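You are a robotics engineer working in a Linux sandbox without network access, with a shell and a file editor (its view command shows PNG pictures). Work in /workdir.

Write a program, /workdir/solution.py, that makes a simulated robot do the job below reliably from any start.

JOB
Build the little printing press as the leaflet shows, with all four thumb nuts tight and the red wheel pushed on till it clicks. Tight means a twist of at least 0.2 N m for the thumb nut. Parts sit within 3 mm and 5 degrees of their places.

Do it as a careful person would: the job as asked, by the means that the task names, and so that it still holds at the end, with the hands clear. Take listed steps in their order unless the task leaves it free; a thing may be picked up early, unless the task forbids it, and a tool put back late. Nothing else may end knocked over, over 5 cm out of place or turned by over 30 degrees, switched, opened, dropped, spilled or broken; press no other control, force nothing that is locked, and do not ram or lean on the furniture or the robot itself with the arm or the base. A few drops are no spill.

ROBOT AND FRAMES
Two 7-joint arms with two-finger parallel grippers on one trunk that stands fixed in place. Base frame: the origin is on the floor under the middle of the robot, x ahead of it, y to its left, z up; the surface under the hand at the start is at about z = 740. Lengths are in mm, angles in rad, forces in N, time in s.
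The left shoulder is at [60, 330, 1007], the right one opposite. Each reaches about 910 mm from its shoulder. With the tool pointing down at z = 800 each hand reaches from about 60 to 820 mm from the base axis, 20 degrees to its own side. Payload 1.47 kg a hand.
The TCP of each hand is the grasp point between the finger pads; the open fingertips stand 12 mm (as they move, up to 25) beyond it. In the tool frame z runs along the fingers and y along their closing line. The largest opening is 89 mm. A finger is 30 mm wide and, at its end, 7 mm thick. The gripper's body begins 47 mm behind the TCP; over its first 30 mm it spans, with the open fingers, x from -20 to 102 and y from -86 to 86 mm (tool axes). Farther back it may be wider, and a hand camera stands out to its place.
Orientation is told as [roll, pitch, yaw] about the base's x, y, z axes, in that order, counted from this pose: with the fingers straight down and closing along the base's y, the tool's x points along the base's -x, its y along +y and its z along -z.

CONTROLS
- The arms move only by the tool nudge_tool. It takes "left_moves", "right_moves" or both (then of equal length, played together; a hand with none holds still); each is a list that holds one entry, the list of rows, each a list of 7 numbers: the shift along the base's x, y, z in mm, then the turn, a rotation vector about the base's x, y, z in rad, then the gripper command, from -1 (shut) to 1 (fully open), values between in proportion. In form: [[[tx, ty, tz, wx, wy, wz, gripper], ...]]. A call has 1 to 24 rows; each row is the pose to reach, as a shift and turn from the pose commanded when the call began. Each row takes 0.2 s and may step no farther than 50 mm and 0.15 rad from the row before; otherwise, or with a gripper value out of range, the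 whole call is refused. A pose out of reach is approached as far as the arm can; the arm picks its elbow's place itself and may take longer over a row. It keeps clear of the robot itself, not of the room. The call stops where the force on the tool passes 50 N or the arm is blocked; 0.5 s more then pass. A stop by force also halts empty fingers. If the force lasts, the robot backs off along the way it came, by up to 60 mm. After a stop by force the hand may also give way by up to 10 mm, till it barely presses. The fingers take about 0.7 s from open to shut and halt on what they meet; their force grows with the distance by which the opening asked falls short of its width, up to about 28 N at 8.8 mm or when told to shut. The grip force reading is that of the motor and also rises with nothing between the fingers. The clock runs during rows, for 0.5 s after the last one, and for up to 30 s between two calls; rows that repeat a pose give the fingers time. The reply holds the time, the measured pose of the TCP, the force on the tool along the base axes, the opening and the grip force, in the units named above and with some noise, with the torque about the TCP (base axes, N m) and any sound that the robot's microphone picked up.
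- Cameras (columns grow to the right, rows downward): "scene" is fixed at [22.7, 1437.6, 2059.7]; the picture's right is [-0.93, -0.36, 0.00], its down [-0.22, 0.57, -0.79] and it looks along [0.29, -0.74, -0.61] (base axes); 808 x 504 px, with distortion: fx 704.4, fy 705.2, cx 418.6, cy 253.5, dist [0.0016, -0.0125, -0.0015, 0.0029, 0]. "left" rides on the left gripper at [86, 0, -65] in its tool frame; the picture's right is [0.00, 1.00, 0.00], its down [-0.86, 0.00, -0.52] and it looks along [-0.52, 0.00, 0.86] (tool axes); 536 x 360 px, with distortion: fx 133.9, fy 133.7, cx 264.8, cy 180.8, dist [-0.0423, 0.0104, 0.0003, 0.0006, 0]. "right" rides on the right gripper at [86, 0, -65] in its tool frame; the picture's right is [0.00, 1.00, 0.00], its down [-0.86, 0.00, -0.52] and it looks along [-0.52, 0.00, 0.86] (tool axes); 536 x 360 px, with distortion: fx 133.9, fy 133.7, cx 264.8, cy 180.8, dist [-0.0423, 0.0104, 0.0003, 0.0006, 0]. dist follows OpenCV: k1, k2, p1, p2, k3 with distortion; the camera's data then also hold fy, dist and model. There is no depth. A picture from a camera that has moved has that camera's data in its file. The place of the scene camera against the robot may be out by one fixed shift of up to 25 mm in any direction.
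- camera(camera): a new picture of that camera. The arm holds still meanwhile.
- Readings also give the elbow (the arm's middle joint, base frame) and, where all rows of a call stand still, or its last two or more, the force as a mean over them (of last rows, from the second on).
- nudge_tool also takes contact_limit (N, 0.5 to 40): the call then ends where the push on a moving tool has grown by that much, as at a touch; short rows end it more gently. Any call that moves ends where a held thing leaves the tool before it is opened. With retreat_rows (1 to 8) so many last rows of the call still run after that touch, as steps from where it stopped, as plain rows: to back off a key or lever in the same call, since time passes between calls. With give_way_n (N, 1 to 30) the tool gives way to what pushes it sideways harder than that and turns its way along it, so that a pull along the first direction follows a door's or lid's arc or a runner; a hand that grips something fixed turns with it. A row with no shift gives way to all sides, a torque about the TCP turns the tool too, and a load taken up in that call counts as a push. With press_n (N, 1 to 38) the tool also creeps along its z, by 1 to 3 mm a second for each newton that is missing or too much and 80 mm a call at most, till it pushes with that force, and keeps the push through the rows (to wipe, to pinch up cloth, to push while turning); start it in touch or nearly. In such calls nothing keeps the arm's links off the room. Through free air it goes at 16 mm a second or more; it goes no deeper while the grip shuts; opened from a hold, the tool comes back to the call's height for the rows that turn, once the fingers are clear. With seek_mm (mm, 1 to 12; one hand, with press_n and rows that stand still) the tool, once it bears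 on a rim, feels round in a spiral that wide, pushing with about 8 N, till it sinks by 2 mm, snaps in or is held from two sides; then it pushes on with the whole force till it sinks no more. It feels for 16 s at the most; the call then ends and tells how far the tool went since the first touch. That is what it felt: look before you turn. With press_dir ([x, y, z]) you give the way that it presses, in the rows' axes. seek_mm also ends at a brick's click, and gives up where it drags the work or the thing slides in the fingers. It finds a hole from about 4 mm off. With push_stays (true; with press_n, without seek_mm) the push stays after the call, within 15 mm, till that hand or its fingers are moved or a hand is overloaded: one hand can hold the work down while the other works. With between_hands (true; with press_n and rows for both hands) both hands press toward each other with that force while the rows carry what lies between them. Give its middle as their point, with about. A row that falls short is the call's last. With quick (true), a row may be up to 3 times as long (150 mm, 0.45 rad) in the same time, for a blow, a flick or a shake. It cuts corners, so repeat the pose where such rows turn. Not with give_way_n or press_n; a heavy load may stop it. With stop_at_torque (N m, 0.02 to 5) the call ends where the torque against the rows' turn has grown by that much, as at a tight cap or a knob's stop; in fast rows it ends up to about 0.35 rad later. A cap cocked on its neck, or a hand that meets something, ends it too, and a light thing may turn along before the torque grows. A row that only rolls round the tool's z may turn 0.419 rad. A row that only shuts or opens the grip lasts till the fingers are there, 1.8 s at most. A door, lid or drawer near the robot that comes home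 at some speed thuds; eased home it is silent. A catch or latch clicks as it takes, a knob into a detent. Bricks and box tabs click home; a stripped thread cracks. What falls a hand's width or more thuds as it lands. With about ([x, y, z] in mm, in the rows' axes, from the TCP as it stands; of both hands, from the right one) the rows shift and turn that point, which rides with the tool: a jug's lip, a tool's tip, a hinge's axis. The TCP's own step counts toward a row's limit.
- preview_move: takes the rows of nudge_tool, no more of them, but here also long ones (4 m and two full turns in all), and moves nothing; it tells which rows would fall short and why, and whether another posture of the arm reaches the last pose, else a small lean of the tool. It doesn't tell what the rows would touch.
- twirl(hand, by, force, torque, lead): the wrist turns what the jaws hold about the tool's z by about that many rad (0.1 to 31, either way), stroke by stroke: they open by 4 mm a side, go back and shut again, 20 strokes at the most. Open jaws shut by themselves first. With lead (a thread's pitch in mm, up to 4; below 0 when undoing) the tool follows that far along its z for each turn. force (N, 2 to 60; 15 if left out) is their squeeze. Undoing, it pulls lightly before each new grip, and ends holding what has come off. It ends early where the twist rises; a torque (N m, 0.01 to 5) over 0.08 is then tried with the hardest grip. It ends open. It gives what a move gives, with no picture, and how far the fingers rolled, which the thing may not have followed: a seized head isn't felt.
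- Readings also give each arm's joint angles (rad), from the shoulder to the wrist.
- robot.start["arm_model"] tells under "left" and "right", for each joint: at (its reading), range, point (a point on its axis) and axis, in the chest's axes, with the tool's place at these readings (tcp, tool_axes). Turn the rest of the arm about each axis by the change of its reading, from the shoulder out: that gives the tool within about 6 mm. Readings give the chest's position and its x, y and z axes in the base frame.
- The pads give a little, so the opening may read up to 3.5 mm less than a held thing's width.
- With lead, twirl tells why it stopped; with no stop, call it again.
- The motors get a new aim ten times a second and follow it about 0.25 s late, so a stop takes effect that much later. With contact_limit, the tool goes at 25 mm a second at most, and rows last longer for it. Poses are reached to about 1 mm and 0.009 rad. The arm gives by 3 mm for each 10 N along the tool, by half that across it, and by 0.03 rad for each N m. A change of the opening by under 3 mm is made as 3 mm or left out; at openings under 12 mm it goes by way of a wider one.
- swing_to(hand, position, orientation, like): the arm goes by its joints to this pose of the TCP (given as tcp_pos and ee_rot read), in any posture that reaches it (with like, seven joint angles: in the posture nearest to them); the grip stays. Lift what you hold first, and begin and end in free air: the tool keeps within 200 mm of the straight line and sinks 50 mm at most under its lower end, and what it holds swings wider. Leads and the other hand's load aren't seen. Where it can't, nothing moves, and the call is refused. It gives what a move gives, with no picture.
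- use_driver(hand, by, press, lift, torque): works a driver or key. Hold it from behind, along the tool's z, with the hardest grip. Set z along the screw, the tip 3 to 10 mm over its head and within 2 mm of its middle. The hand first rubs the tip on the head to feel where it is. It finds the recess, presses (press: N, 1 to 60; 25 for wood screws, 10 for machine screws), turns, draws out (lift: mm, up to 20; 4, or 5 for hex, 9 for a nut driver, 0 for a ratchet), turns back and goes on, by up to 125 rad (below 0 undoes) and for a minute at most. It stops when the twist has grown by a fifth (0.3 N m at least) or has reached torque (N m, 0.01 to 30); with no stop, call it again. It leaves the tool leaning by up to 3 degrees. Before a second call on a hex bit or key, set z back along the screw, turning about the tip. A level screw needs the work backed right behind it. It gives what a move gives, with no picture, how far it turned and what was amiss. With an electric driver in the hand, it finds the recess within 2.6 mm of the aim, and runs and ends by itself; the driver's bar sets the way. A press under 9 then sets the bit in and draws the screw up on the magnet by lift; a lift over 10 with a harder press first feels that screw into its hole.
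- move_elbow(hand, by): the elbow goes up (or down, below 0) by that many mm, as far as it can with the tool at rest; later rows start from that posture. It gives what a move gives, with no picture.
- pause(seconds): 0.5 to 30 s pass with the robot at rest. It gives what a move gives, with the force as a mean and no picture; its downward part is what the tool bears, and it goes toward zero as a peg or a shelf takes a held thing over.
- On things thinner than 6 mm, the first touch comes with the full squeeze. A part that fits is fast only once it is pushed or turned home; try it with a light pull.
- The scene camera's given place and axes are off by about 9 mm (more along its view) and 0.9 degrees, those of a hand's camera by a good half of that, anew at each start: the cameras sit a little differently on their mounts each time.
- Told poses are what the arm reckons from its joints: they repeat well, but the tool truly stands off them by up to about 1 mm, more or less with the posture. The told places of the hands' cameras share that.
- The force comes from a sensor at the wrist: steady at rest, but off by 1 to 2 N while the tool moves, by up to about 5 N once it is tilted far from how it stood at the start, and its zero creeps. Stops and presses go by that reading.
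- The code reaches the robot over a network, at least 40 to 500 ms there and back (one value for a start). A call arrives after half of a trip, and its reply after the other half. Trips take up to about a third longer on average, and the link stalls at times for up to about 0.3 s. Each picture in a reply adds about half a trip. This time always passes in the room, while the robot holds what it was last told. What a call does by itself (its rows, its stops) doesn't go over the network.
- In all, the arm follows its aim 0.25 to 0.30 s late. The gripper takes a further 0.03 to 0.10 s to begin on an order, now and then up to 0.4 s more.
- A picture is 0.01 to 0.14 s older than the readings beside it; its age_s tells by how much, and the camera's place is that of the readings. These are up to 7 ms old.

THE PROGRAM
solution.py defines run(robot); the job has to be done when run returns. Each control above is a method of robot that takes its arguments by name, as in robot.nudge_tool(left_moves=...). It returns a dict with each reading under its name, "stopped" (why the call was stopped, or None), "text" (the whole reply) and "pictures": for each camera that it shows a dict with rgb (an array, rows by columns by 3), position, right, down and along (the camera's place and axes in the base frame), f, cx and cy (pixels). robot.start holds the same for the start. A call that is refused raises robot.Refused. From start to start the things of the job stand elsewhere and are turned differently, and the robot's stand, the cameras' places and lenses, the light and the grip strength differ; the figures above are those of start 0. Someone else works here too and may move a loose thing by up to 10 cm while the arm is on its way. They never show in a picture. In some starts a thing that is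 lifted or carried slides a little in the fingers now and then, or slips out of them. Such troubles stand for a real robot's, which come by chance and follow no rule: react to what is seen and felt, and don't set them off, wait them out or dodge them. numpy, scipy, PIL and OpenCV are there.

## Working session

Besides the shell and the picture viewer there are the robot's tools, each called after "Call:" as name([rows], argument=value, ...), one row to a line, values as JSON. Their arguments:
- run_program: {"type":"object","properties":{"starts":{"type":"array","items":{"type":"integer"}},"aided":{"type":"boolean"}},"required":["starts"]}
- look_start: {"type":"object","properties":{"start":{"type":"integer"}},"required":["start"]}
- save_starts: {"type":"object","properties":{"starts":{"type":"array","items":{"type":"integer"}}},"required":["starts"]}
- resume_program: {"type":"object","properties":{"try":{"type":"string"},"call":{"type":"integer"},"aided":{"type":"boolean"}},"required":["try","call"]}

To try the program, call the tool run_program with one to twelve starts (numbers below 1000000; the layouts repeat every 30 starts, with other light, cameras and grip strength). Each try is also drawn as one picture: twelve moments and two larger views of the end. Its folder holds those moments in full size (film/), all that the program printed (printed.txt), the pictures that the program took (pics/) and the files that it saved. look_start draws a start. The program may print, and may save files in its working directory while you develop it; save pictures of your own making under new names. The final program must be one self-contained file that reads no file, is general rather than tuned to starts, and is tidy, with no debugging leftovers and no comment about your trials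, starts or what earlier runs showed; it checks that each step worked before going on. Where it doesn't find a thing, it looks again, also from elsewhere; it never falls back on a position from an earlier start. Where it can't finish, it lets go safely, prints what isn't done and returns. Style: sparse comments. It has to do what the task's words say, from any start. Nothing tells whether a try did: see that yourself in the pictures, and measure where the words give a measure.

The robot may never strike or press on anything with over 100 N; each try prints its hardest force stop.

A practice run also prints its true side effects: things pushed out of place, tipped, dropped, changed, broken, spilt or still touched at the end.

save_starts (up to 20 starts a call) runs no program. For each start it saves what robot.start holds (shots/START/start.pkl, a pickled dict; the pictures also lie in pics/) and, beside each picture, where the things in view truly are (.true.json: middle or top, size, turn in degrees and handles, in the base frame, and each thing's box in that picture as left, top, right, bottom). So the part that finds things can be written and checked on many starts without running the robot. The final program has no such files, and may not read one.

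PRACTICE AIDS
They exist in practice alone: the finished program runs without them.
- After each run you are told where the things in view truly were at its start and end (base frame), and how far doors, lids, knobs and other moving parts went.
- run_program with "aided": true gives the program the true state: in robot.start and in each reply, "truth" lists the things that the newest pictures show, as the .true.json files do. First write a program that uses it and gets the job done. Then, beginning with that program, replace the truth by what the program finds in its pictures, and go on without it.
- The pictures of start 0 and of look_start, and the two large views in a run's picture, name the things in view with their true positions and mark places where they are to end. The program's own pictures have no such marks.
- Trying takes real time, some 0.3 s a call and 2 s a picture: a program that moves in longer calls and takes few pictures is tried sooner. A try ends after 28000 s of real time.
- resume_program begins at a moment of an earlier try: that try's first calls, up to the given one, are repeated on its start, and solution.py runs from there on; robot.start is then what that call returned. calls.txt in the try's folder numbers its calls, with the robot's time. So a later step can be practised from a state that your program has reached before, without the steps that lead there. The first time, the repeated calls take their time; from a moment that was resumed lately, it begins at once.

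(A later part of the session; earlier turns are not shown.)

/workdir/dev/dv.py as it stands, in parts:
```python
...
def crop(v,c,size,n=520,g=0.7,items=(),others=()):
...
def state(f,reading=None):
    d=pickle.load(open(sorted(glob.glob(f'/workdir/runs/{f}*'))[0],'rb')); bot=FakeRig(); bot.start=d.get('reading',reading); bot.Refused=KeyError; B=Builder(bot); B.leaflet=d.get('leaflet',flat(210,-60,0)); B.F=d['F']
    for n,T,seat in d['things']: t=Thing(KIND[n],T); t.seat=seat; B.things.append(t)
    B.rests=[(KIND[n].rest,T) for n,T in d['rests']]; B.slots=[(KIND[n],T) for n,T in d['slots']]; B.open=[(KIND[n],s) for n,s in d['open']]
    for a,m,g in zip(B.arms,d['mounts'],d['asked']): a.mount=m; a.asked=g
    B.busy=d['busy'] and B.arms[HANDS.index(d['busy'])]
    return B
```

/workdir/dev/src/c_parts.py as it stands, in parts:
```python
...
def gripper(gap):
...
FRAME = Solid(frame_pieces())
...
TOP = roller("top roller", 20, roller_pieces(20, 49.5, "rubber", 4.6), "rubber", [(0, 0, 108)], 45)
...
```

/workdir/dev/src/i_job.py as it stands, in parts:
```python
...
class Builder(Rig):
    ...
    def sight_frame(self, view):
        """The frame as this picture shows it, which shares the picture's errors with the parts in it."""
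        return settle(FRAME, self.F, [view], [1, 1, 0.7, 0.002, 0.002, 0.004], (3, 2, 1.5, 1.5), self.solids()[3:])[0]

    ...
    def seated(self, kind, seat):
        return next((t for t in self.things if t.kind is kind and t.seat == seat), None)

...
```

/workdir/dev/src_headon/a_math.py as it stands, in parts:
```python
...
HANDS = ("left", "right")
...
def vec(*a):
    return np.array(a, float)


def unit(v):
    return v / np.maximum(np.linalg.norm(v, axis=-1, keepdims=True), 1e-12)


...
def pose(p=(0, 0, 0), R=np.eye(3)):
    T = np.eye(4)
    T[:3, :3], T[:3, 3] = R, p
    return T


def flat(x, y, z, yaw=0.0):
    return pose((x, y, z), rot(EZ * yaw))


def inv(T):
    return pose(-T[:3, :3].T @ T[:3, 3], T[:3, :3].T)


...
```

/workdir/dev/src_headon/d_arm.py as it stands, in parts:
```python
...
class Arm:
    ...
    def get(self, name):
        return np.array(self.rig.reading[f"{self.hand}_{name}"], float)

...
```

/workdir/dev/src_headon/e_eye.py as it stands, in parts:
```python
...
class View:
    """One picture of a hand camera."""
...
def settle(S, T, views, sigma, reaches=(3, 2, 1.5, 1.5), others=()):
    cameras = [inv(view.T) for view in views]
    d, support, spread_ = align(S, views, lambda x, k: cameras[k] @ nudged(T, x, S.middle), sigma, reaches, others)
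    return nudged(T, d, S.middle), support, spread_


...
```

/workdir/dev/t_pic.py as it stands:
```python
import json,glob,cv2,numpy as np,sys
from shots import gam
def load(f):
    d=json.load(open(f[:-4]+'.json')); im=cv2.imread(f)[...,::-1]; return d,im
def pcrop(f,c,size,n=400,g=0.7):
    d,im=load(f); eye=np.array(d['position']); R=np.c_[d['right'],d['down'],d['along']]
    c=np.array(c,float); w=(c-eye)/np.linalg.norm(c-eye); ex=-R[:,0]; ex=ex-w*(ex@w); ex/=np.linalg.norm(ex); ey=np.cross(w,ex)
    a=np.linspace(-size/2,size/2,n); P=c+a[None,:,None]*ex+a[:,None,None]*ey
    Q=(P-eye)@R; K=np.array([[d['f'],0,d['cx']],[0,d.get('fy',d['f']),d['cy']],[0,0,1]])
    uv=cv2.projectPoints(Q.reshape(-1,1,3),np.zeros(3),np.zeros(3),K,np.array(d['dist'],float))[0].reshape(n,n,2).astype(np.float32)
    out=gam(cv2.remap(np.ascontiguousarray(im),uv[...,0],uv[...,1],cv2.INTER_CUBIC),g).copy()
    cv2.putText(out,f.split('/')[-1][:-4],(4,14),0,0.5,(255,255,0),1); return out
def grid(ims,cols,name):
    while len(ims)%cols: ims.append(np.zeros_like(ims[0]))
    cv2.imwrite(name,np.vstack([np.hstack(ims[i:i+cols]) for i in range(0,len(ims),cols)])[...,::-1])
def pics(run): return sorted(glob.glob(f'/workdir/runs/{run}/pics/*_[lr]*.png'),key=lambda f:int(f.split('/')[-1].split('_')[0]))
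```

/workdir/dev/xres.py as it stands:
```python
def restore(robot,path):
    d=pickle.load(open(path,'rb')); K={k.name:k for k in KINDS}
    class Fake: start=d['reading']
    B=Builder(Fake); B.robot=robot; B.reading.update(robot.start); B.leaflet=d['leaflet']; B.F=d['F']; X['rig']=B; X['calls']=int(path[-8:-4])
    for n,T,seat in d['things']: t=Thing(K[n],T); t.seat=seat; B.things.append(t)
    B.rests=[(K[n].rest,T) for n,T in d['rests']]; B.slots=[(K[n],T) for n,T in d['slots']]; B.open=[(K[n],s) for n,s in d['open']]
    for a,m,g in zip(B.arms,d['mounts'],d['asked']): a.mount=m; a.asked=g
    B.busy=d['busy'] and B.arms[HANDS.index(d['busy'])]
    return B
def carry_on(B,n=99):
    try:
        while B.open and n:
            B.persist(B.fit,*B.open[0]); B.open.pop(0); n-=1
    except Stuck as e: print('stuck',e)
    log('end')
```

```bash
cd /workdir/dev; sed -n 1,228p src/e_eye.py | grep -n "class View" -A48; grep -n "def settle" -A14 src/e_eye.py; grep -n "def creep" -B2 -A32 src/d_arm.py; grep -n "def line" -A22 src/d_arm.py; grep -n "def send" -A36 src/d_arm.py
```

```text
31:class View:
32-    """One picture of a hand camera."""
33-
34-    def __init__(self, picture, arm):
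35-        self.arm, self.tool, self.gap = arm, arm.T, arm.gap
36-        u, _, v = np.linalg.svd(np.array([picture["right"], picture["down"], picture["along"]], float).T)
37-        self.told = pose(picture["position"], u @ v)
38-        self.focal = vec(picture["f"], picture.get("fy", picture["f"]))
39-        self.centre = vec(picture["cx"], picture["cy"])
40-        self.lens = np.array(picture.get("dist", np.zeros(5)), float)
41-        self.rgb = np.asarray(picture["rgb"][:int(self.centre[1] + 0.74 * self.focal[1])], np.float32) / 255
42-        self.linear = self.rgb ** 2.2
43-        self.size = vec(*self.rgb.shape[1::-1])
44-        self.fingers = (gripper(round(self.gap))[1], self.tool)
45-
46-    @property
47-    def T(self):
48-        return self.told @ self.arm.mount
49-
50-    def project(self, Q):
51-        """Pixels of points that are given in the camera's frame."""
52-        k1, k2, p1, p2, k3 = self.lens
53-        z = np.maximum(Q[..., 2], 1.0)
54-        x, y = Q[..., 0] / z, Q[..., 1] / z
55-        r2 = np.minimum(x * x + y * y, 6.5)
56-        f = 1 + r2 * (k1 + r2 * (k2 + r2 * k3))
57-        return np.stack([x * f + 2 * p1 * x * y + p2 * (r2 + 2 * x * x),
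58-                         y * f + p1 * (r2 + 2 * y * y) + 2 * p2 * x * y], -1) * self.focal + self.centre
59-
60-    def pixels(self, P):
61-        return self.project(apply(inv(self.T), P))
62-
63-    def inside(self, uv, border=5):
64-        return np.all((uv > border) & (uv < self.size - border), -1)
65-
66-    def density(self, P):
67-        """Pixels per square millimetre at these points, as the camera faces them; nil outside the picture."""
68-        Q = apply(inv(self.T), P)
69-        return self.inside(self.project(Q)) * self.focal.prod() / np.sum(Q ** 2, -1)
70-
71-    @functools.cached_property
72-    def odds(self):
73-        """For each stuff, the log odds that a pixel shows it."""
74-        q = np.log(cv2.GaussianBlur(self.rgb, (0, 0), 0.6) + 0.02)
75-        tone = np.dstack([q[..., 0] - q[..., 1], q[..., 2] - q[..., 1], q[..., 1]])
76-        uv = self.pixels(table_grid(12.0)).reshape(-1, 2)
77-        samples = self.sample(tone, uv[None, self.inside(uv)])[0]
78-        table = np.median(samples[np.argsort(np.abs(samples[:, :2] - PINE) @ (2, 1))[:int(0.7 * len(samples))]], 0)
79-        tone -= table
211:def settle(S, T, views, sigma, reaches=(3, 2, 1.5, 1.5), others=()):
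212-    cameras = [inv(view.T) for view in views]
213-    d, support, spread_ = align(S, views, lambda x, k: cameras[k] @ nudged(T, x, S.middle), sigma, reaches, others)
214-    return nudged(T, d, S.middle), support, spread_
215-
216-
217-def calibrate(views, F, reaches):
218-    """Finds the frame's pose together with the camera's true place on its hand."""
219-    arm = views[0].arm
220-    cameras = [view.T for view in views]
221-    sigma = [6, 6, 0.3, 0.001, 0.001, 0.03] + [4, 4, 5, 0.01, 0.01, 0.01] + [0.3, 0.3, 0.3, 1e-3, 1e-3, 1e-3] * len(views)
222-
223-    def place(x, k):
224-        return inv(cameras[k] @ twist(x[6:12]) @ twist(x[12 + 6 * k:18 + 6 * k])) @ F @ twist(x[:6])
225-
219-        return self.send(spread(way, pace) + [goals[-1]] * hold, sprung=sprung, **mode)
220-
221:    def creep(self, *goals, limit=4, sprung=False):
222-        """Goes slowly through these poses till something is touched; tells how far it stays off the last."""
223-        self.line(*goals, pace=0.06, sprung=sprung, contact_limit=limit)
224-        return apart(self.T, goals[-1])[0]
225-
226-    def jaws(self, gap):
227-        self.load = None
228-        self.send([self.T], gap)
229-
230-    def swing(self, T):
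231-        """Goes to T by the joints, ending with the elbow on top; False if the robot finds no way."""
232-        try:
233-            self.rig.call("swing_to", hand=self.hand, position=T[:3, 3].tolist(), like=self.upright(T).tolist(),
234-                          orientation=Rotation.from_matrix(T[:3, :3] @ DOWN).as_euler("xyz").tolist())
235-        except Trouble:
236-            return False
237-        self.check_load()
238-        return True
216:    def line(self, *goals, pace=0.6, hold=1, sprung=False, **mode):
217-        way = np.array([stance(T) for T in (self.aim if sprung else self.T, *goals)])
218-        way[:, 5] = np.unwrap(way[:, 5])
219-        return self.send(spread(way, pace) + [goals[-1]] * hold, sprung=sprung, **mode)
220-
221-    def creep(self, *goals, limit=4, sprung=False):
222-        """Goes slowly through these poses till something is touched; tells how far it stays off the last."""
223-        self.line(*goals, pace=0.06, sprung=sprung, contact_limit=limit)
224-        return apart(self.T, goals[-1])[0]
225-
226-    def jaws(self, gap):
227-        self.load = None
228-        self.send([self.T], gap)
229-
230-    def swing(self, T):
231-        """Goes to T by the joints, ending with the elbow on top; False if the robot finds no way."""
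232-        try:
233-            self.rig.call("swing_to", hand=self.hand, position=T[:3, 3].tolist(), like=self.upright(T).tolist(),
234-                          orientation=Rotation.from_matrix(T[:3, :3] @ DOWN).as_euler("xyz").tolist())
235-        except Trouble:
236-            return False
237-        self.check_load()
238-        return True
183:    def send(self, poses, gaps=None, sprung=False, **mode):
184-        """Runs rows through these poses; False if they were cut short. A hand that is held up goes back.
185-
186-        The rows count from where the tool is or, if it is `sprung` by what it bears on, from its last aim."""
187-        origin, done, idle = self.aim if sprung else self.T, 0, self.force
188-        gaps = np.broadcast_to(self.asked if gaps is None else gaps, len(poses))
189-        if poses and apart(origin, poses[0])[1] > 0.145:
190-            poses, gaps = [origin @ pose(R=rot(rotvec((inv(origin) @ poses[0])[:3, :3]) / 2)), *poses], [gaps[0], *gaps]
191-        while done < len(poses):
192-            count = sum(1 for _ in itertools.takewhile(lambda T: apart(T, origin)[1] < 2.6, poses[done:done + 24]))
193-            way = [origin, *poses[done:done + count]]
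194-            reply = self.nudge(way, gaps[done:], **mode)
195-            origin, done = way[-1], done + count
196-            if reply["stopped"] or "out of reach" in reply["text"]:
197-                return False
198-            if apart(self.T, origin)[0] > 5 and np.linalg.norm(self.force) > np.linalg.norm(idle) + 12:
199-                self.nudge(way[::-1], [self.asked] * count)
200-                self.shunned.append(origin)
201-                raise Trouble("the hand was held up")
202-        return True
203-
204-    def nudge(self, way, gaps, **mode):
205-        rows = [np.r_[(T - way[0])[:3, 3], rotvec(T[:3, :3] @ way[0][:3, :3].T), np.clip(2 * gap / OPEN - 1, -1, 1)].tolist()
206-                for T, gap in zip(way[1:], gaps)]
207-        reply = self.rig.call("nudge_tool", **{f"{self.hand}_moves": [rows]}, **mode)
208-        self.aim, self.asked = self.T if reply["stopped"] else way[-1], float(gaps[len(rows) - 1])
209-        self.check_load()
210-        return reply
211-
212-    def check_load(self):
213-        if self.load and abs(self.gap - self.load.width) > 3:
214-            raise Trouble(f"the {self.load.kind.name} slipped")
215-
216-    def line(self, *goals, pace=0.6, hold=1, sprung=False, **mode):
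217-        way = np.array([stance(T) for T in (self.aim if sprung else self.T, *goals)])
218-        way[:, 5] = np.unwrap(way[:, 5])
219-        return self.send(spread(way, pace) + [goals[-1]] * hold, sprung=sprung, **mode)
```

```bash
cd /workdir/dev; export OMP_NUM_THREADS=1 OPENBLAS_NUM_THREADS=1; cat > t_n3.py <<'E'
from dv import *
from t_pic import pics,load,grid
run='058_start1190'
calls=[l.split() for l in open(f'/workdir/runs/{run}/calls.txt')]
cams=[(int(c[0]),float(c[1])) for c in calls if c[3]=='camera']
P=[p for p in pics(run) if not p.split('/')[-1].startswith('000')]
print(len(cams),len(P)); print([(c,p.split('/')[-1][:-4]) for c,p in zip(cams,P)][28:56])
B=state('059_start1190/state_0231'); B.reading['dummy']=0
CAM=pose(vec(86,0,-65),np.c_[vec(0,1,0),unit(vec(-.86,0,-.52)),unit(vec(-.52,0,.86))])
def view(f):
    d,im=load(f); d['rgb']=im; h='left' if 'left' in f else 'right'; a=B.arms[HANDS.index(h)]
    v=View(d,a); v.tool=v.told@inv(CAM); v.fingers=(gripper(19)[1],v.tool); return v
top=B.seated(TOP,0); D={p.split('/')[-1].split('_')[0]:p for p in P}; ims=[]
for k in ('200','222','228','264','268','315','340','416','502','691','974','1211'):
    v=view(D[k]); F=B.sight_frame(v); others=[(FRAME,F)]
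    T,s,_=max((settle(TOP.solid,F@flat(x,0,108),[v],[4,3,3,.02,.05,.05],(4,3,2,1.5),others) for x in (-4,0,4)),key=lambda f:f[1])
    print(k,(F-B.F)[:3,3].round(1),(inv(F)@T)[:3,3].round(1),(inv(F)@T)[:3,0].round(3),round(s,2))
    ims.append(crop(v,(610,-100,850),150,380,0.55,[(FRAME,F),(TOP.solid,F@flat(0,0,108))],[(FRAME,F),(TOP.solid,F@flat(0,0,108))]))
grid(ims,4,'/tmp/b.png')
E
python t_n3.py
```

```text
138 138
[((123, 302.6), '154_left'), ((129, 315.0), '160_right'), ((134, 329.9), '166_right'), ((145, 356.3), '179_right'), ((148, 363.9), '182_right'), ((152, 374.3), '186_left'), ((158, 390.3), '193_left'), ((164, 402.4), '200_left'), ((177, 436.5), '214_right'), ((184, 458.2), '222_right'), ((190, 468.0), '228_right'), ((215, 523.9), '255_left'), ((223, 542.6), '264_right'), ((225, 545.8), '266_right'), ((227, 550.7), '268_right'), ((239, 581.8), '281_left'), ((246, 612.6), '289_left'), ((264, 654.3), '308_right'), ((270, 669.1), '315_right'), ((294, 709.1), '340_right'), ((319, 758.9), '366_right'), ((345, 798.7), '393_right'), ((360, 835.6), '409_right'), ((367, 856.6), '416_right'), ((392, 892.6), '442_right'), ((410, 921.4), '461_right'), ((425, 954.3), '476_right'), ((442, 997.6), '494_left')]
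200 [ 0.2 -1.2  0.3] [ -0.1   1.6 107.4] [ 1.   -0.01 -0.03] 0.55
222 [-0.  -0.6  0.1] [ -3.2  -1.1 108.7] [ 1.   -0.    0.01] 0.33
228 [ 0.2 -0.6 -0.2] [  0.4   0.6 106.9] [ 1.    0.03 -0.02] 0.38
264 [0.3 0.4 0.4] [  1.8  -0.5 106.1] [1.   0.   0.03] 0.39
268 [ 0.3 -0.1  0.4] [ -0.1  -1.3 104.1] [ 1.   -0.01 -0.03] 0.55
315 [0.3 0.3 0.3] [  4.   -0.8 109. ] [1.   0.06 0.04] 0.21
340 [-0.1  0.2  0.3] [  5.3  -2.2 109.2] [ 1.    0.02 -0.02] 0.24
416 [-0.1 -0.4 -0.3] [  4.4  -0.1 109.4] [1.   0.   0.01] 0.14
502 [ 0.1 -1.1  0.3] [  3.4   1.8 108.2] [ 1.    0.01 -0.  ] 0.15
691 [ 0.2 -0.2 -0.1] [  3.9   0.5 117.1] [ 1.   -0.01 -0.07] 0.32
974 [0.4 0.1 0.4] [ -1.   -0.6 108.2] [1.   0.01 0.01] 0.1
1211 [-0.1 -0.3 -0.4] [  7.7   0.1 109.1] [ 1.   -0.    0.01] 0.18
```

View /tmp/b.png

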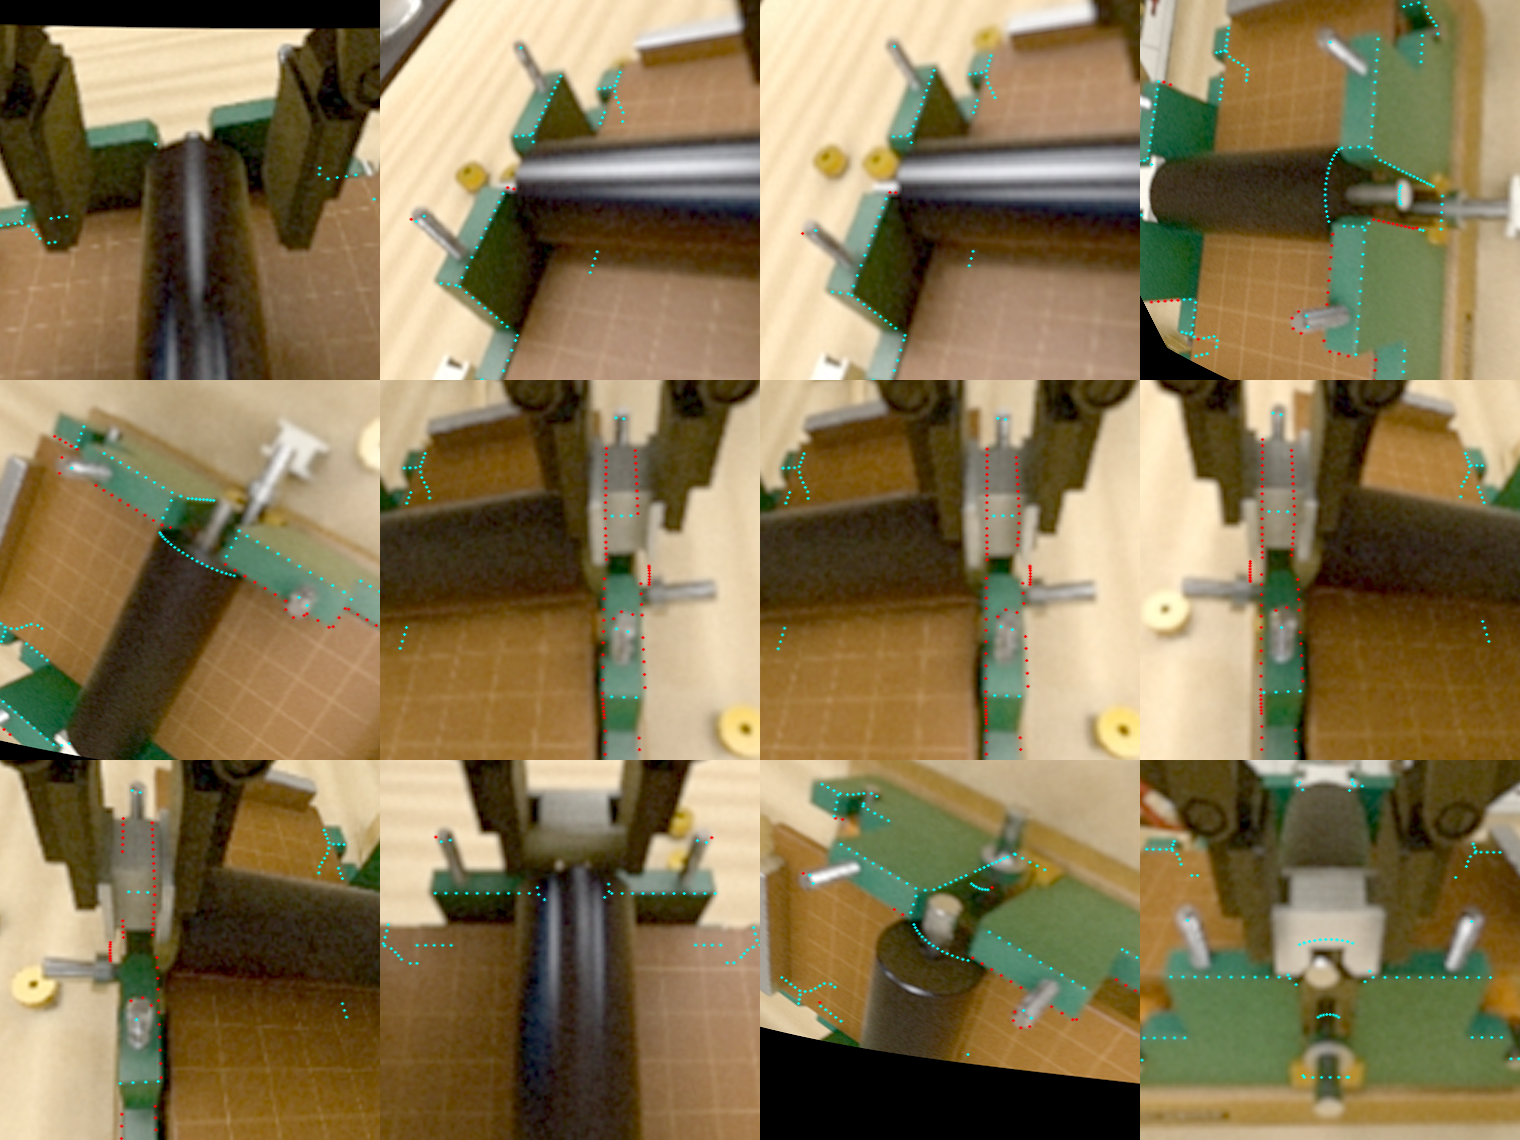

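```bash
cd /workdir; cat > solution.py <<'E'
def run(robot):
    print({k: robot.start[k] for k in robot.start if k.endswith(('tcp_pos','force','gap','ee_rot'))}, robot.start.get('stopped'))
    print(robot.start.get('text'))
    seen = {}
    for c in ('scene', 'right', 'left'):
        r = robot.camera(camera=c)
        for t in r.get('truth', []):
            if any(w in t['name'] for w in ('top', 'white', 'bed')):
                seen[t['name'], tuple(t['centre'])] = t
    for t in seen.values():
        print({k: v for k, v in t.items() if k != 'box'})
E
sed -n 226,272p runs/058_start1190/calls.txt | tr '\n' ';'
```

```text
226 550.4 s nudge_tool;227 550.7 s camera;228 553.5 s nudge_tool;229 557.0 s nudge_tool;230 562.4 s nudge_tool;231 563.8 s nudge_tool;232 565.7 s nudge_tool;233 567.1 s nudge_tool;234 568.3 s nudge_tool;235 571.3 s nudge_tool;236 575.9 s nudge_tool;237 577.2 s nudge_tool;238 581.5 s nudge_tool;239 581.8 s camera;240 587.4 s nudge_tool;241 588.8 s nudge_tool;242 591.0 s nudge_tool;243 597.6 s nudge_tool;244 610.4 s nudge_tool;245 612.3 s nudge_tool;246 612.6 s camera;247 614.0 s nudge_tool;248 616.9 s nudge_tool;249 618.1 s nudge_tool;250 621.1 s nudge_tool;251 625.3 s nudge_tool;252 626.5 s nudge_tool;253 630.1 s nudge_tool;254 635.5 s nudge_tool;255 637.5 s nudge_tool;256 639.5 s nudge_tool;257 640.9 s nudge_tool;258 642.5 s nudge_tool;259 645.5 s nudge_tool;260 647.2 s nudge_tool;261 648.9 s nudge_tool;262 651.6 s swing_to;263 654.0 s nudge_tool;264 654.3 s camera;265 660.0 s nudge_tool;266 661.4 s nudge_tool;267 663.6 s nudge_tool;268 667.0 s nudge_tool;269 668.8 s nudge_tool;270 669.1 s camera;271 670.5 s nudge_tool;272 671.9 s nudge_tool;
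```

Call:
resume_program(try="058_start1190", call=270, aided=true)

```text
start 1190: the program ran to its end; ended at 671 s after 3 calls; force stops 0; side effects: press bush top is still touched; press roller top is still touched; picture: runs/060_start1190/film.png
truly, at the start (base frame, mm): bronze bearing middle [531.0, -24.0, 750.0], turned 171.0 degrees; white bearing middle [594.0, -368.0, 753.0], turned -91.0 degrees; black bridge middle [687.0, -560.0, 753.0], turned 103.0 degrees; bronze bearing middle [467.0, -221.0, 750.0], turned -16.0 degrees; white bearing middle [516.0, -169.0, 753.0], turned 87.0 degrees; black bridge middle [365.0, -340.0, 753.0], turned 117.0 degrees; drive roller middle [681.0, 106.0, 766.0], turned -92.0 degrees; dark top roller middle [697.0, 180.0, 768.0], turned -92.0 degrees; orange guide roller middle [699.0, 247.0, 757.0], turned -92.0 degrees; orange guide roller middle [701.0, 297.0, 757.0], turned -92.0 degrees; brown press bed middle [736.0, -350.0, 767.0], turned -84.0 degrees; thumb nut middle [431.0, -6.0, 747.0], turned -131.0 degrees; thumb nut middle [539.0, 107.0, 747.0], turned -92.0 degrees; thumb nut middle [526.0, -66.0, 747.0], turned -7.0 degrees; thumb nut middle [480.0, -10.0, 747.0], turned -174.0 degrees; red hand wheel middle [817.0, 53.0, 798.0], turned -102.0 degrees
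truly, at the end (base frame, mm): bronze bearing middle [590.0, -100.0, 801.0], turned -90.0 degrees; white bearing middle [710.0, -99.0, 857.0], turned 90.0 degrees; black bridge middle [687.0, -560.0, 753.0], turned 103.0 degrees; white bearing middle [590.0, -99.0, 891.0], turned 90.0 degrees; black bridge middle [365.0, -340.0, 753.0], turned 117.0 degrees; drive roller middle [635.0, -100.0, 820.0], turned -87.0 degrees; dark top roller middle [649.0, -99.0, 862.0], turned -87.0 degrees; orange guide roller middle [651.0, -179.0, 813.0], turned 90.0 degrees; orange guide roller middle [649.0, -20.0, 813.0], turned 90.0 degrees; brown press bed middle [653.0, -92.0, 846.0], turned -90.0 degrees; thumb nut middle [431.0, -6.0, 747.0], turned -131.0 degrees; thumb nut middle [539.0, 107.0, 747.0], turned -92.0 degrees; thumb nut middle [526.0, -66.0, 747.0], turned -7.0 degrees; thumb nut middle [480.0, -10.0, 747.0], turned -174.0 degrees; red hand wheel middle [817.0, 53.0, 798.0], turned -102.0 degrees; wheel rest middle [816.0, 53.0, 755.0], turned -102.0 degrees
{'left_tcp_pos': [360.0, 469.8, 1030.0], 'left_ee_rot': [0.0, -0.002, 1.573], 'left_force': [-0.1, 0.6, 0.6], 'left_finger_gap': 39.3, 'left_gripper_force': 0.1, 'right_tcp_pos': [589.5, -98.5, 916.3], 'right_ee_rot': [0.004, 0.002, -1.57], 'right_force': [-1.8, -0.2, 4.7], 'right_finger_gap': 18.9, 'right_gripper_force': 28.0} None
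taken
{'name': 'white bearing', 'centre': [710.0, -99.0, 857.0], 'size': [30.0, 19.0, 26.0], 'yaw': 90.0, 'tilt': 2, 'foot_top_z': [843.0, 870.0]}
{'name': 'white bearing', 'centre': [590.0, -99.0, 891.0], 'size': [30.0, 19.0, 26.0], 'yaw': 90.0, 'tilt': 1, 'foot_top_z': [878.0, 904.0]}
{'name': 'dark top roller', 'centre': [649.0, -99.0, 862.0], 'size': [40.0, 40.0, 142.0], 'yaw': -87.0, 'tilt': 79, 'foot_top_z': [825.0, 900.0]}
{'name': 'brown press bed', 'centre': [653.0, -92.0, 846.0], 'size': [220.0, 106.0, 22.0], 'yaw': -90.0, 'tilt': 11, 'foot_top_z': [825.0, 868.0]}
```

```bash
cd /workdir; sed -i "s/('top', 'white', 'bed')/('top', 'white', 'bed', 'drive', 'bronze')/" solution.py; cd dev; export OMP_NUM_THREADS=1 OPENBLAS_NUM_THREADS=1; python - <<'E'
from t_pic import *
P={f.split('/')[-1].split('_')[0]:f for f in pics('058_start1190')}
ims=[pcrop(P[k],(545,-110,780),170,380,0.55) for k in ('214','255','264','266','268','281','289','308')]
ims+=[pcrop(P[k],(580,-100,820),150,380,0.55) for k in ('970','972','1010','1211')]
grid(ims,4,'/tmp/b.png')
E
```

```text
/workdir/dev/t_pic.py:10: RuntimeWarning: overflow encountered in cast
  uv=cv2.projectPoints(Q.reshape(-1,1,3),np.zeros(3),np.zeros(3),K,np.array(d['dist'],float))[0].reshape(n,n,2).astype(np.float32)
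```

View /tmp/b.png

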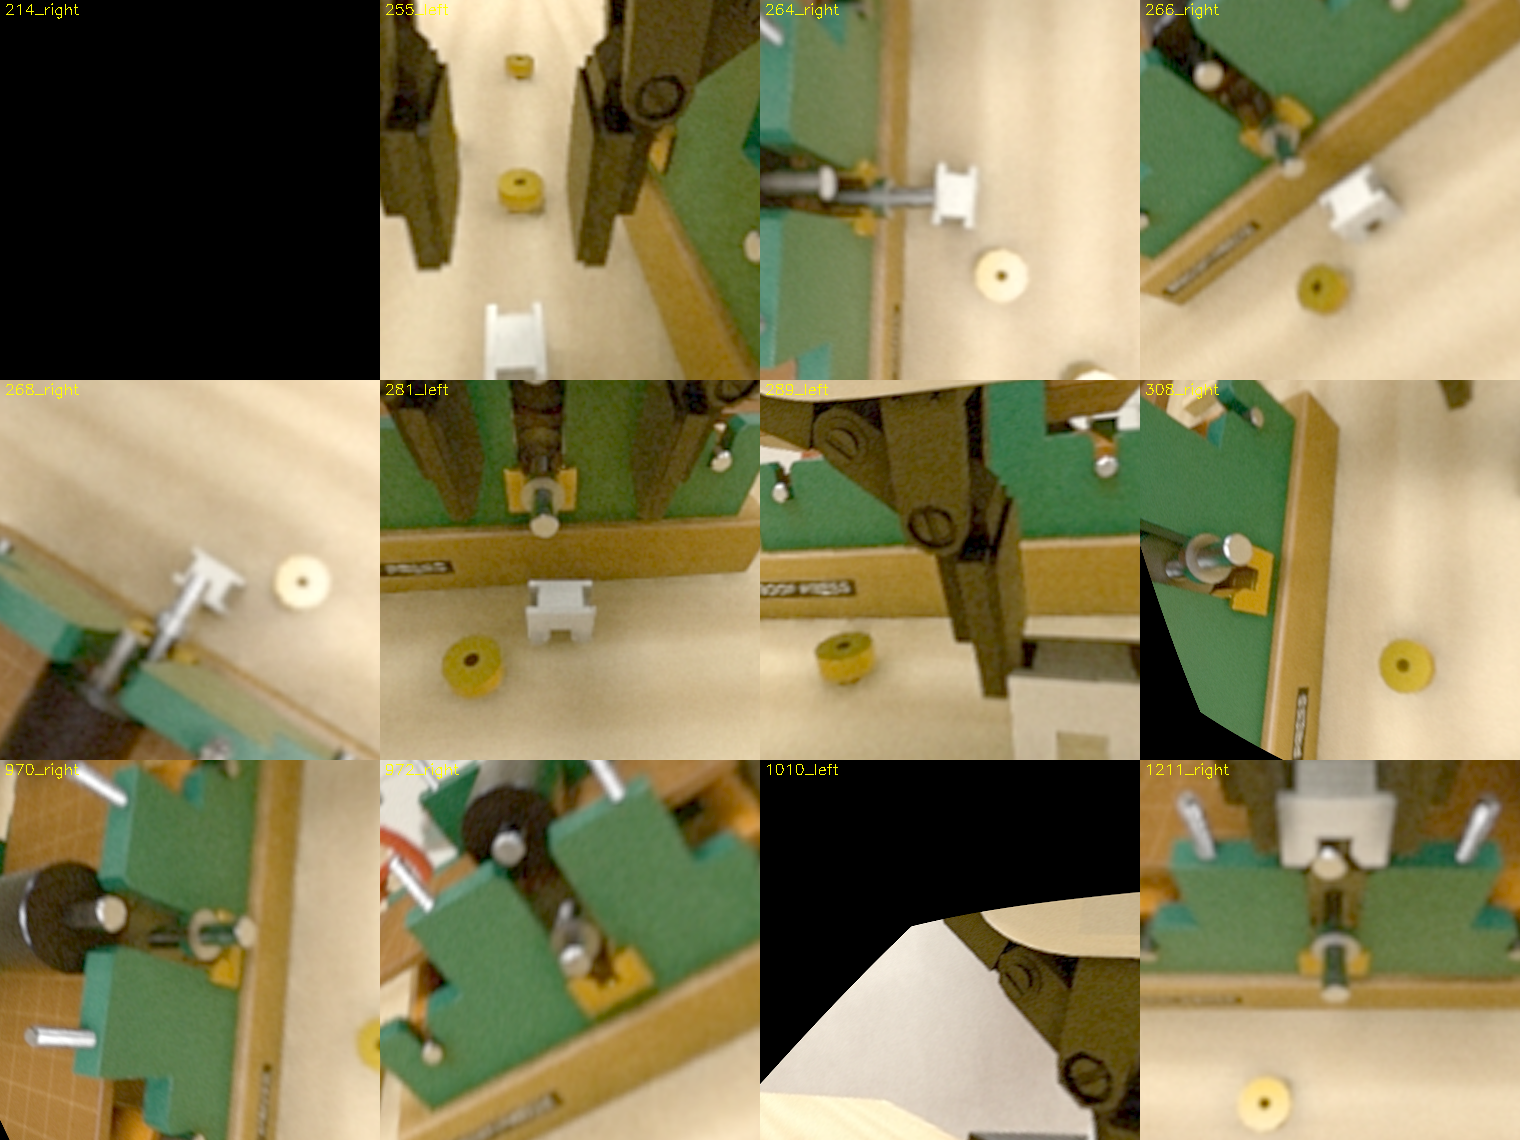

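Call:
resume_program(try="058_start1190", call=241, aided=true)

```text
start 1190: the program ran to its end; ended at 590 s after 3 calls; force stops 0; side effects: press bush top is still touched; picture: runs/061_start1190/film.png
truly, at the start (base frame, mm): bronze bearing middle [531.0, -24.0, 750.0], turned 171.0 degrees; white bearing middle [594.0, -368.0, 753.0], turned -91.0 degrees; black bridge middle [687.0, -560.0, 753.0], turned 103.0 degrees; bronze bearing middle [467.0, -221.0, 750.0], turned -16.0 degrees; white bearing middle [516.0, -169.0, 753.0], turned 87.0 degrees; black bridge middle [365.0, -340.0, 753.0], turned 117.0 degrees; drive roller middle [681.0, 106.0, 766.0], turned -92.0 degrees; dark top roller middle [697.0, 180.0, 768.0], turned -92.0 degrees; orange guide roller middle [699.0, 247.0, 757.0], turned -92.0 degrees; orange guide roller middle [701.0, 297.0, 757.0], turned -92.0 degrees; brown press bed middle [736.0, -350.0, 767.0], turned -84.0 degrees; thumb nut middle [431.0, -6.0, 747.0], turned -131.0 degrees; thumb nut middle [539.0, 107.0, 747.0], turned -92.0 degrees; thumb nut middle [526.0, -66.0, 747.0], turned -7.0 degrees; thumb nut middle [480.0, -10.0, 747.0], turned -174.0 degrees; red hand wheel middle [817.0, 53.0, 798.0], turned -102.0 degrees
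truly, at the end (base frame, mm): bronze bearing middle [590.0, -100.0, 801.0], turned -90.0 degrees; black bridge middle [687.0, -560.0, 753.0], turned 103.0 degrees; white bearing middle [549.0, -106.0, 753.0], turned 86.0 degrees; black bridge middle [365.0, -340.0, 753.0], turned 117.0 degrees; drive roller middle [636.0, -100.0, 804.0], turned -90.0 degrees; orange guide roller middle [651.0, -179.0, 813.0], turned 90.0 degrees; orange guide roller middle [649.0, -19.0, 813.0], turned 90.0 degrees; brown press bed middle [650.0, -99.0, 833.0], turned -90.0 degrees; thumb nut middle [431.0, -6.0, 747.0], turned -131.0 degrees; thumb nut middle [539.0, 107.0, 747.0], turned -92.0 degrees; thumb nut middle [526.0, -66.0, 747.0], turned -7.0 degrees; thumb nut middle [480.0, -10.0, 747.0], turned -174.0 degrees; bed rest middle [726.0, -376.0, 748.0], turned -81.0 degrees; roller rest middle [697.0, 195.0, 748.0], turned -92.0 degrees; leaflet middle [976.0, -155.0, 873.0], turned -90.0 degrees
{'left_tcp_pos': [551.1, -106.0, 783.9], 'left_ee_rot': [0.0, -0.262, -0.084], 'left_force': [0.0, 0.2, 0.6], 'left_mean force': [-0.05, 0.2, 0.57], 'left_finger_gap': 30.0, 'left_gripper_force': 28.0, 'right_tcp_pos': [360.1, -470.2, 1029.7], 'right_ee_rot': [-0.002, -0.002, -1.571], 'right_force': [0.0, 0.0, 0.1], 'right_mean force': [-0.19, 0.31, 0.15], 'right_finger_gap': 49.6, 'right_gripper_force': 0.0} None
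time_s: 588.8
left_tcp_pos: [551.1, -106.0, 783.9]
left_ee_rot: [0.0, -0.262, -0.084]
left_force: [0.0, 0.2, 0.6]
left_mean force: [-0.05, 0.2, 0.57]
left_ft_torque: [-0.04, 0.01, 0.02]
left_finger_gap: 30.0
left_gripper_force: 28.0
left_joint angles: [0.546, 0.745, 0.262, 1.597, -0.548, 0.674, -2.094]
left_elbow: [255.0, 196.0, 1187.9]
right_tcp_pos: [360.1, -470.2, 1029.7]
right_ee_rot: [-0.002, -0.002, -1.571]
right_force: [0.0, 0.0, 0.1]
right_mean force: [-0.19, 0.31, 0.15]
right_ft_torque: [0.0, 0.0, 0.0]
right_finger_gap: 49.6
right_gripper_force: 0.0
right_joint angles: [-0.382, -0.504, -0.044, 2.332, -0.023, 1.314, -1.986]
right_elbow: [-29.9, -296.2, 1289.1]
left joints allow a turn about the tool's z of: [1.047, -5.934]
chest position: [-0.1, -0.1, 1007.1]
chest axes: [[1.0, 0.0, 0.0], [0.0, 1.0, 0.0], [0.0, 0.0, 1.0]]
head pan, tilt: [-0.175, 0.888]
{'name': 'bronze bearing', 'centre': [590.0, -100.0, 801.0], 'size': [30.0, 19.0, 20.0], 'yaw': -90.0, 'tilt': 0, 'foot_top_z': [791.0, 811.0]}
{'name': 'white bearing', 'centre': [710.0, -100.0, 853.0], 'size': [30.0, 19.0, 26.0], 'yaw': 90.0, 'tilt': 1, 'foot_top_z': [840.0, 866.0]}
{'name': 'bronze bearing', 'centre': [710.0, -100.0, 801.0], 'size': [30.0, 19.0, 20.0], 'yaw': -90.0, 'tilt': 0, 'foot_top_z': [791.0, 811.0]}
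{'name': 'white bearing', 'centre': [549.0, -106.0, 753.0], 'size': [30.0, 19.0, 26.0], 'yaw': 86.0, 'tilt': 0, 'foot_top_z': [740.0, 766.0]}
{'name': 'drive roller', 'centre': [636.0, -100.0, 804.0], 'size': [36.0, 36.0, 170.0], 'yaw': -90.0, 'tilt': 90, 'foot_top_z': [786.0, 822.0]}
{'name': 'dark top roller', 'centre': [651.0, -99.0, 848.0], 'size': [40.0, 40.0, 142.0], 'yaw': -90.0, 'tilt': 90, 'foot_top_z': [824.0, 873.0]}
{'name': 'brown press bed', 'centre': [650.0, -99.0, 833.0], 'size': [220.0, 106.0, 22.0], 'yaw': -90.0, 'tilt': 0, 'foot_top_z': [822.0, 844.0]}
{'name': 'bed rest', 'centre': [726.0, -376.0, 748.0], 'size': [132.0, 100.0, 16.0], 'yaw': -81.0, 'tilt': 0, 'foot_top_z': [740.0, 756.0]}
```

```bash
cd /workdir/dev; sed -n 1,150p src/h_rig.py; grep -n "def clearance" -A22 src/b_solid.py; grep -n "def raised" -A14 src/d_arm.py
```

```text
# ---------------------------------------------------------------- moving and looking about the table

class Rig:
    """The robot and what it knows of the table."""

    def __init__(self, robot):
        self.robot, self.reading = robot, dict(robot.start)
        self.arms = [Arm(self, hand) for hand in HANDS]
        self.F, self.things, self.rests, self.busy = None, [], [], None
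        self.lost, self.letdowns, self.slots, self.clicked, self.leaflet = [], [], [], False, flat(200, -60, 0)

    def call(self, name, **arguments):
        try:
            reply = getattr(self.robot, name)(**arguments)
        except self.robot.Refused as refusal:
            raise Trouble(f"the robot refused: {refusal}")
        self.reading.update(reply)
        snap, click, pop = (str(reply.get("heard")).rfind(sound) for sound in ("snap", "click", "pop"))
        if max(snap, click, pop) >= 0:
            self.clicked = max(snap, click) > pop
        return reply

    def look(self, arm):
        view = View(self.call("camera", camera=arm.hand)["pictures"][arm.hand], arm)

        def astray(kind):
            return self.things and self.missing(kind) or any(t.on_press for t in self.loose(kind) if t is not arm.load)

        if astray(BRONZE):
            view.mind_base(self.F)
        if astray(BRIDGE):
            view.mind_shade()
        return view

    def loose(self, kind):
        return [t for t in self.things if t.kind is kind and t.seat is None]

    def solids(self, *but):
        fixed = [(FRAME, self.F), (LEAFLET, self.F @ self.leaflet), (STORES, self.F)]
        return fixed + [(t.solid, t.T) for t in self.things if t not in but]

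    def obstacles(self, *but):
        return self.solids(*but) + self.rests if self.F is not None else []

    def parking(self, arm):
        return tool_pose(vec(360, 470 * arm.side, 1030, 0, 0, 1.57 * arm.side))

    def park(self):
        if self.busy:
            self.travel(self.busy, self.parking(self.busy), hold=0)
        self.busy = None

    def travel(self, arm, goal, gap=None, hold=2):
        """Goes through free air to `goal`: straight where the arm stays well placed, else by its joints, high up."""
        if self.busy is not arm:
            self.park()
        self.busy, load = arm, arm.load
        hand, obstacles = gripper(round(arm.gap if gap is None else gap))[0], self.obstacles(load)
        if gap is not None and abs(gap - arm.asked) > 2:
            if clearance([(hand, arm.T)], obstacles, 6) < 6:
                try:
                    self.travel(arm, tool_pose(arm.raised(stance(arm.T), 970)), hold=0)
                except Trouble:
                    self.travel(arm, self.parking(arm), hold=0)
            arm.jaws(gap)

        def room(T):
            return clearance([(hand, T)] + ([(load.solid, T @ load.hold)] if load else []), obstacles, 14)

        def tops(T):
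            high = arm.raised(stance(T), 1030)
            straight = [arm.raised(np.r_[high[:3], 0, 0, high[5] + turn], 0) for turn in (0, 0.8, -0.8, 1.6, -1.6)]
            return [tool_pose(s) for s in (high, *straight)]

        def leads_on(T):
            q = arm.upright(T)
            return q is not None and arm.route(T, q, goal, room, obstacles)

        route = arm.route(arm.T, arm.q, goal, room, obstacles)
        upright = arm.upright(goal)
        if route is None or upright is not None and np.abs(route[1] - upright)[:6].max() > (1.0 if load else 0.6):
            there = next(filter(leads_on, tops(goal)[:1 if route else None]), None)
            if there is not None:
                up = next(filter(None, (arm.route(arm.T, arm.q, top, room, obstacles) for top in tops(arm.T))), None)
                if not (arm.drive(up[0], room) if up
                        else arm.creep(*map(tool_pose, arm.climb(stance(arm.T), 1030)), limit=10) < 20):
                    arm.shunned.append(goal)
                    raise Trouble("the arm was stopped on its way up")
                if not arm.swing(there) and arm.swing(self.parking(arm)):
                    arm.swing(there)
                route = arm.route(arm.T, arm.q, goal, room, obstacles)
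        if route is None or not arm.drive(route[0] + [goal] * max(hold, not route[0]), room):
            arm.shunned.append(goal)
            raise Trouble("the arm was stopped on its way" if route else "there is no free way")

    def tour(self, arm, stances):
        """Pictures from those of these stances that the arm gets to."""
        for s in stances:
            try:
                self.travel(arm, tool_pose(arm.raised(vec(*s), 0)), None if arm.load else OPEN)
            except Trouble:
                continue
            yield self.look(arm)

    def round_trip(self, arm, shift=0):
        (x, y), s = self.F[:2, 3] + shift, arm.side
        return list(self.tour(arm, [
            (520, y + 330 * s, 990, 0, 0, 0.7 * s), (x - 20, y + 10 * s, 935, 0, 0, (0.45 if y * s < 230 else 0.9) * s),
            (x - 10, y, 935, 0, 0, 1.57 * s), (x + 20, y, 935, 0, -0.4, 3.14 * s),
            (x + 30, y + 280 * s, 960, 0, -0.5, 3.14 * s), (450, y + 230 * s, 960, 0, -0.5, 3.14 * s)]))

    def survey(self):
        """Finds the frame, sets the hand cameras right by it, and finds the parts."""
        views = [View(self.reading["pictures"][arm.hand], arm) for arm in self.arms]
        for arm in self.arms:
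            arm.swing(self.parking(arm))
        self.F = find_frame(views)
        for arm, y in itertools.product(self.arms, (0, 250)):
            if self.F is None:
                self.F = find_frame(list(self.tour(arm, [(480, y * arm.side, 1100, 0, 0, a * arm.side) for a in (0.7, 1.57)])))
        if self.F is None:
            raise Trouble("the frame was not found")
        views, fits = [], []
        for arm in self.arms:
            own = self.round_trip(arm)
            if len(own) < 3:
                raise Trouble("the frame can't be looked at")
            F, _ = calibrate(own, self.F, (14, 10, 8, 6, 4, 3))
            F, support = calibrate(own, F, (2, 1.5, 1.5))
            views += own
            fits.append((support - 0.002 * np.linalg.norm(F[:3, 3] - arm.shoulder), F))
        self.F = max(fits, key=lambda fit: fit[0])[1]
        self.leaflet = find_leaflet(self.F, views)
        for kind in BOLD_FIRST:
            for find in discover(kind, len(kind.seats), views, self.solids(), self.area(self.F[:2, 3], 690), False):
                self.things.append(Thing(kind, find.T))
                if kind.rest:
                    self.rests.append((kind.rest, flat(*find.T[:2, 3], TABLE, heading(find.T))))
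                    self.slots.append((kind, find.T))

    def area(self, place, half):
        x, y = place
        return table_grid(3.0, TABLE, (max(x - half, BRINK), min(x + half, self.F[0, 3] + 290)), (y - half, y + half))

    def floors(self, kind):
        """Grids over the frame's base and the bed, where a dropped part may lie, and the robot's stand, where a nut may roll."""
        if kind is NUT and self.missing(BRONZE):
            return []  # A bronze bearing in the frame would pass for a nut.
73:def clearance(movers, obstacles, cap, floor=TABLE):
74-    """The least distance, up to `cap`, between two lists of (solid, pose)."""
75-    least = cap
76-    for A, TA in movers:
77-        lowest = apply(TA, A.corners)[:, 2].min()
78-        least = min(least, lowest - floor)
79-        for B, TB in obstacles:
80-            if np.linalg.norm(apply(TA, A.middle) - apply(TB, B.middle)) < A.radius + B.radius + cap \
81-                    and lowest < apply(TB, B.corners)[:, 2].max() + cap:
82-                M = inv(TB) @ TA
83-                least = min(least, B.distance(apply(M, A.probes), cap), A.distance(apply(inv(M), B.probes), cap))
84-    return least
141:    def raised(self, s, height):
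142-        s = np.r_[s[:2], max(height, s[2]), s[3:]]
143-        for _ in range(40):
144-            if self.stretch(tool_pose(s)) <= REACH:
145-                break
146-            s[:2] -= 5 * unit(s[:2] - self.shoulder[:2])
147-        return s
148-
149-    def climb(self, s, height):
150-        """Stances from s up to this height, as straight up as the arm's reach allows."""
151-        way = [self.raised(s, h) for h in np.linspace(s[2], height, 9)]
152-        straight = sum(np.all(w[:2] == s[:2]) for w in way)
153-        return [s] + [way[k] for k in sorted({max(straight - 1, 0), min(straight + 2, 8), 8})]
154-
155-    def route(self, here, q, goal, room, obstacles):
```

```bash
cd /workdir/dev; sed -n 155,182p src/d_arm.py; cat xres.py | head -3 >/dev/null; ls ../runs | grep -c . ; grep -l "drag thumb\|drag white\|drag bronze\|drag bridge" ../runs/0[345]*/log.txt | wc -l
```

```text
    def route(self, here, q, goal, room, obstacles):
        """Poses that lead to `goal` with `room` to spare, and the joints there."""
        a, b = stance(here), stance(goal)
        turn = wrap(b[5] - a[5])
        ends = [(here[:3, 3], min(room(here), 3.5) - 1.5), (goal[:3, 3], np.clip(room(goal), 1, 3.5) - 1.5)]
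        yaws = (a[5] + turn, a[5] + turn - np.copysign(2 * np.pi, turn))
        for (margin, slope), b[5] in itertools.product([(12, 0.3), (5, 0.05)], yaws):
            for rise in (None, 0, 30, 60, 100, 150, 210):
                height = max(a[2], b[2]) + (rise or 0)
                way = [a, b] if rise is None else self.climb(a, height) + self.climb(b, height)[::-1]
                if all(room(T) >= min([margin] + [r + slope * max(0, np.linalg.norm(T[:2, 3] - p[:2]) - 8) for p, r in ends])
                       for T in spread(way, margin / 36)):
                    poses = spread(way, min(margin / 12, 0.7 if self.load else 1.0))
                    after = self.follow(q, poses, obstacles)
                    if after is not None:
                        return poses, after
                    if rise:
                        break
        return None

    def drive(self, poses, room):
        """Follows a route, slowly and by touch where there is little room."""
        narrow = [room(T) < 8 for T in (self.T, *poses)]
        for slow, leg in itertools.groupby(range(len(poses)), lambda k: narrow[k] or narrow[k + 1]):
            if not self.send([poses[k] for k in leg], **({"contact_limit": 15} if slow else {})):
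                return False
        return True

256
22
```

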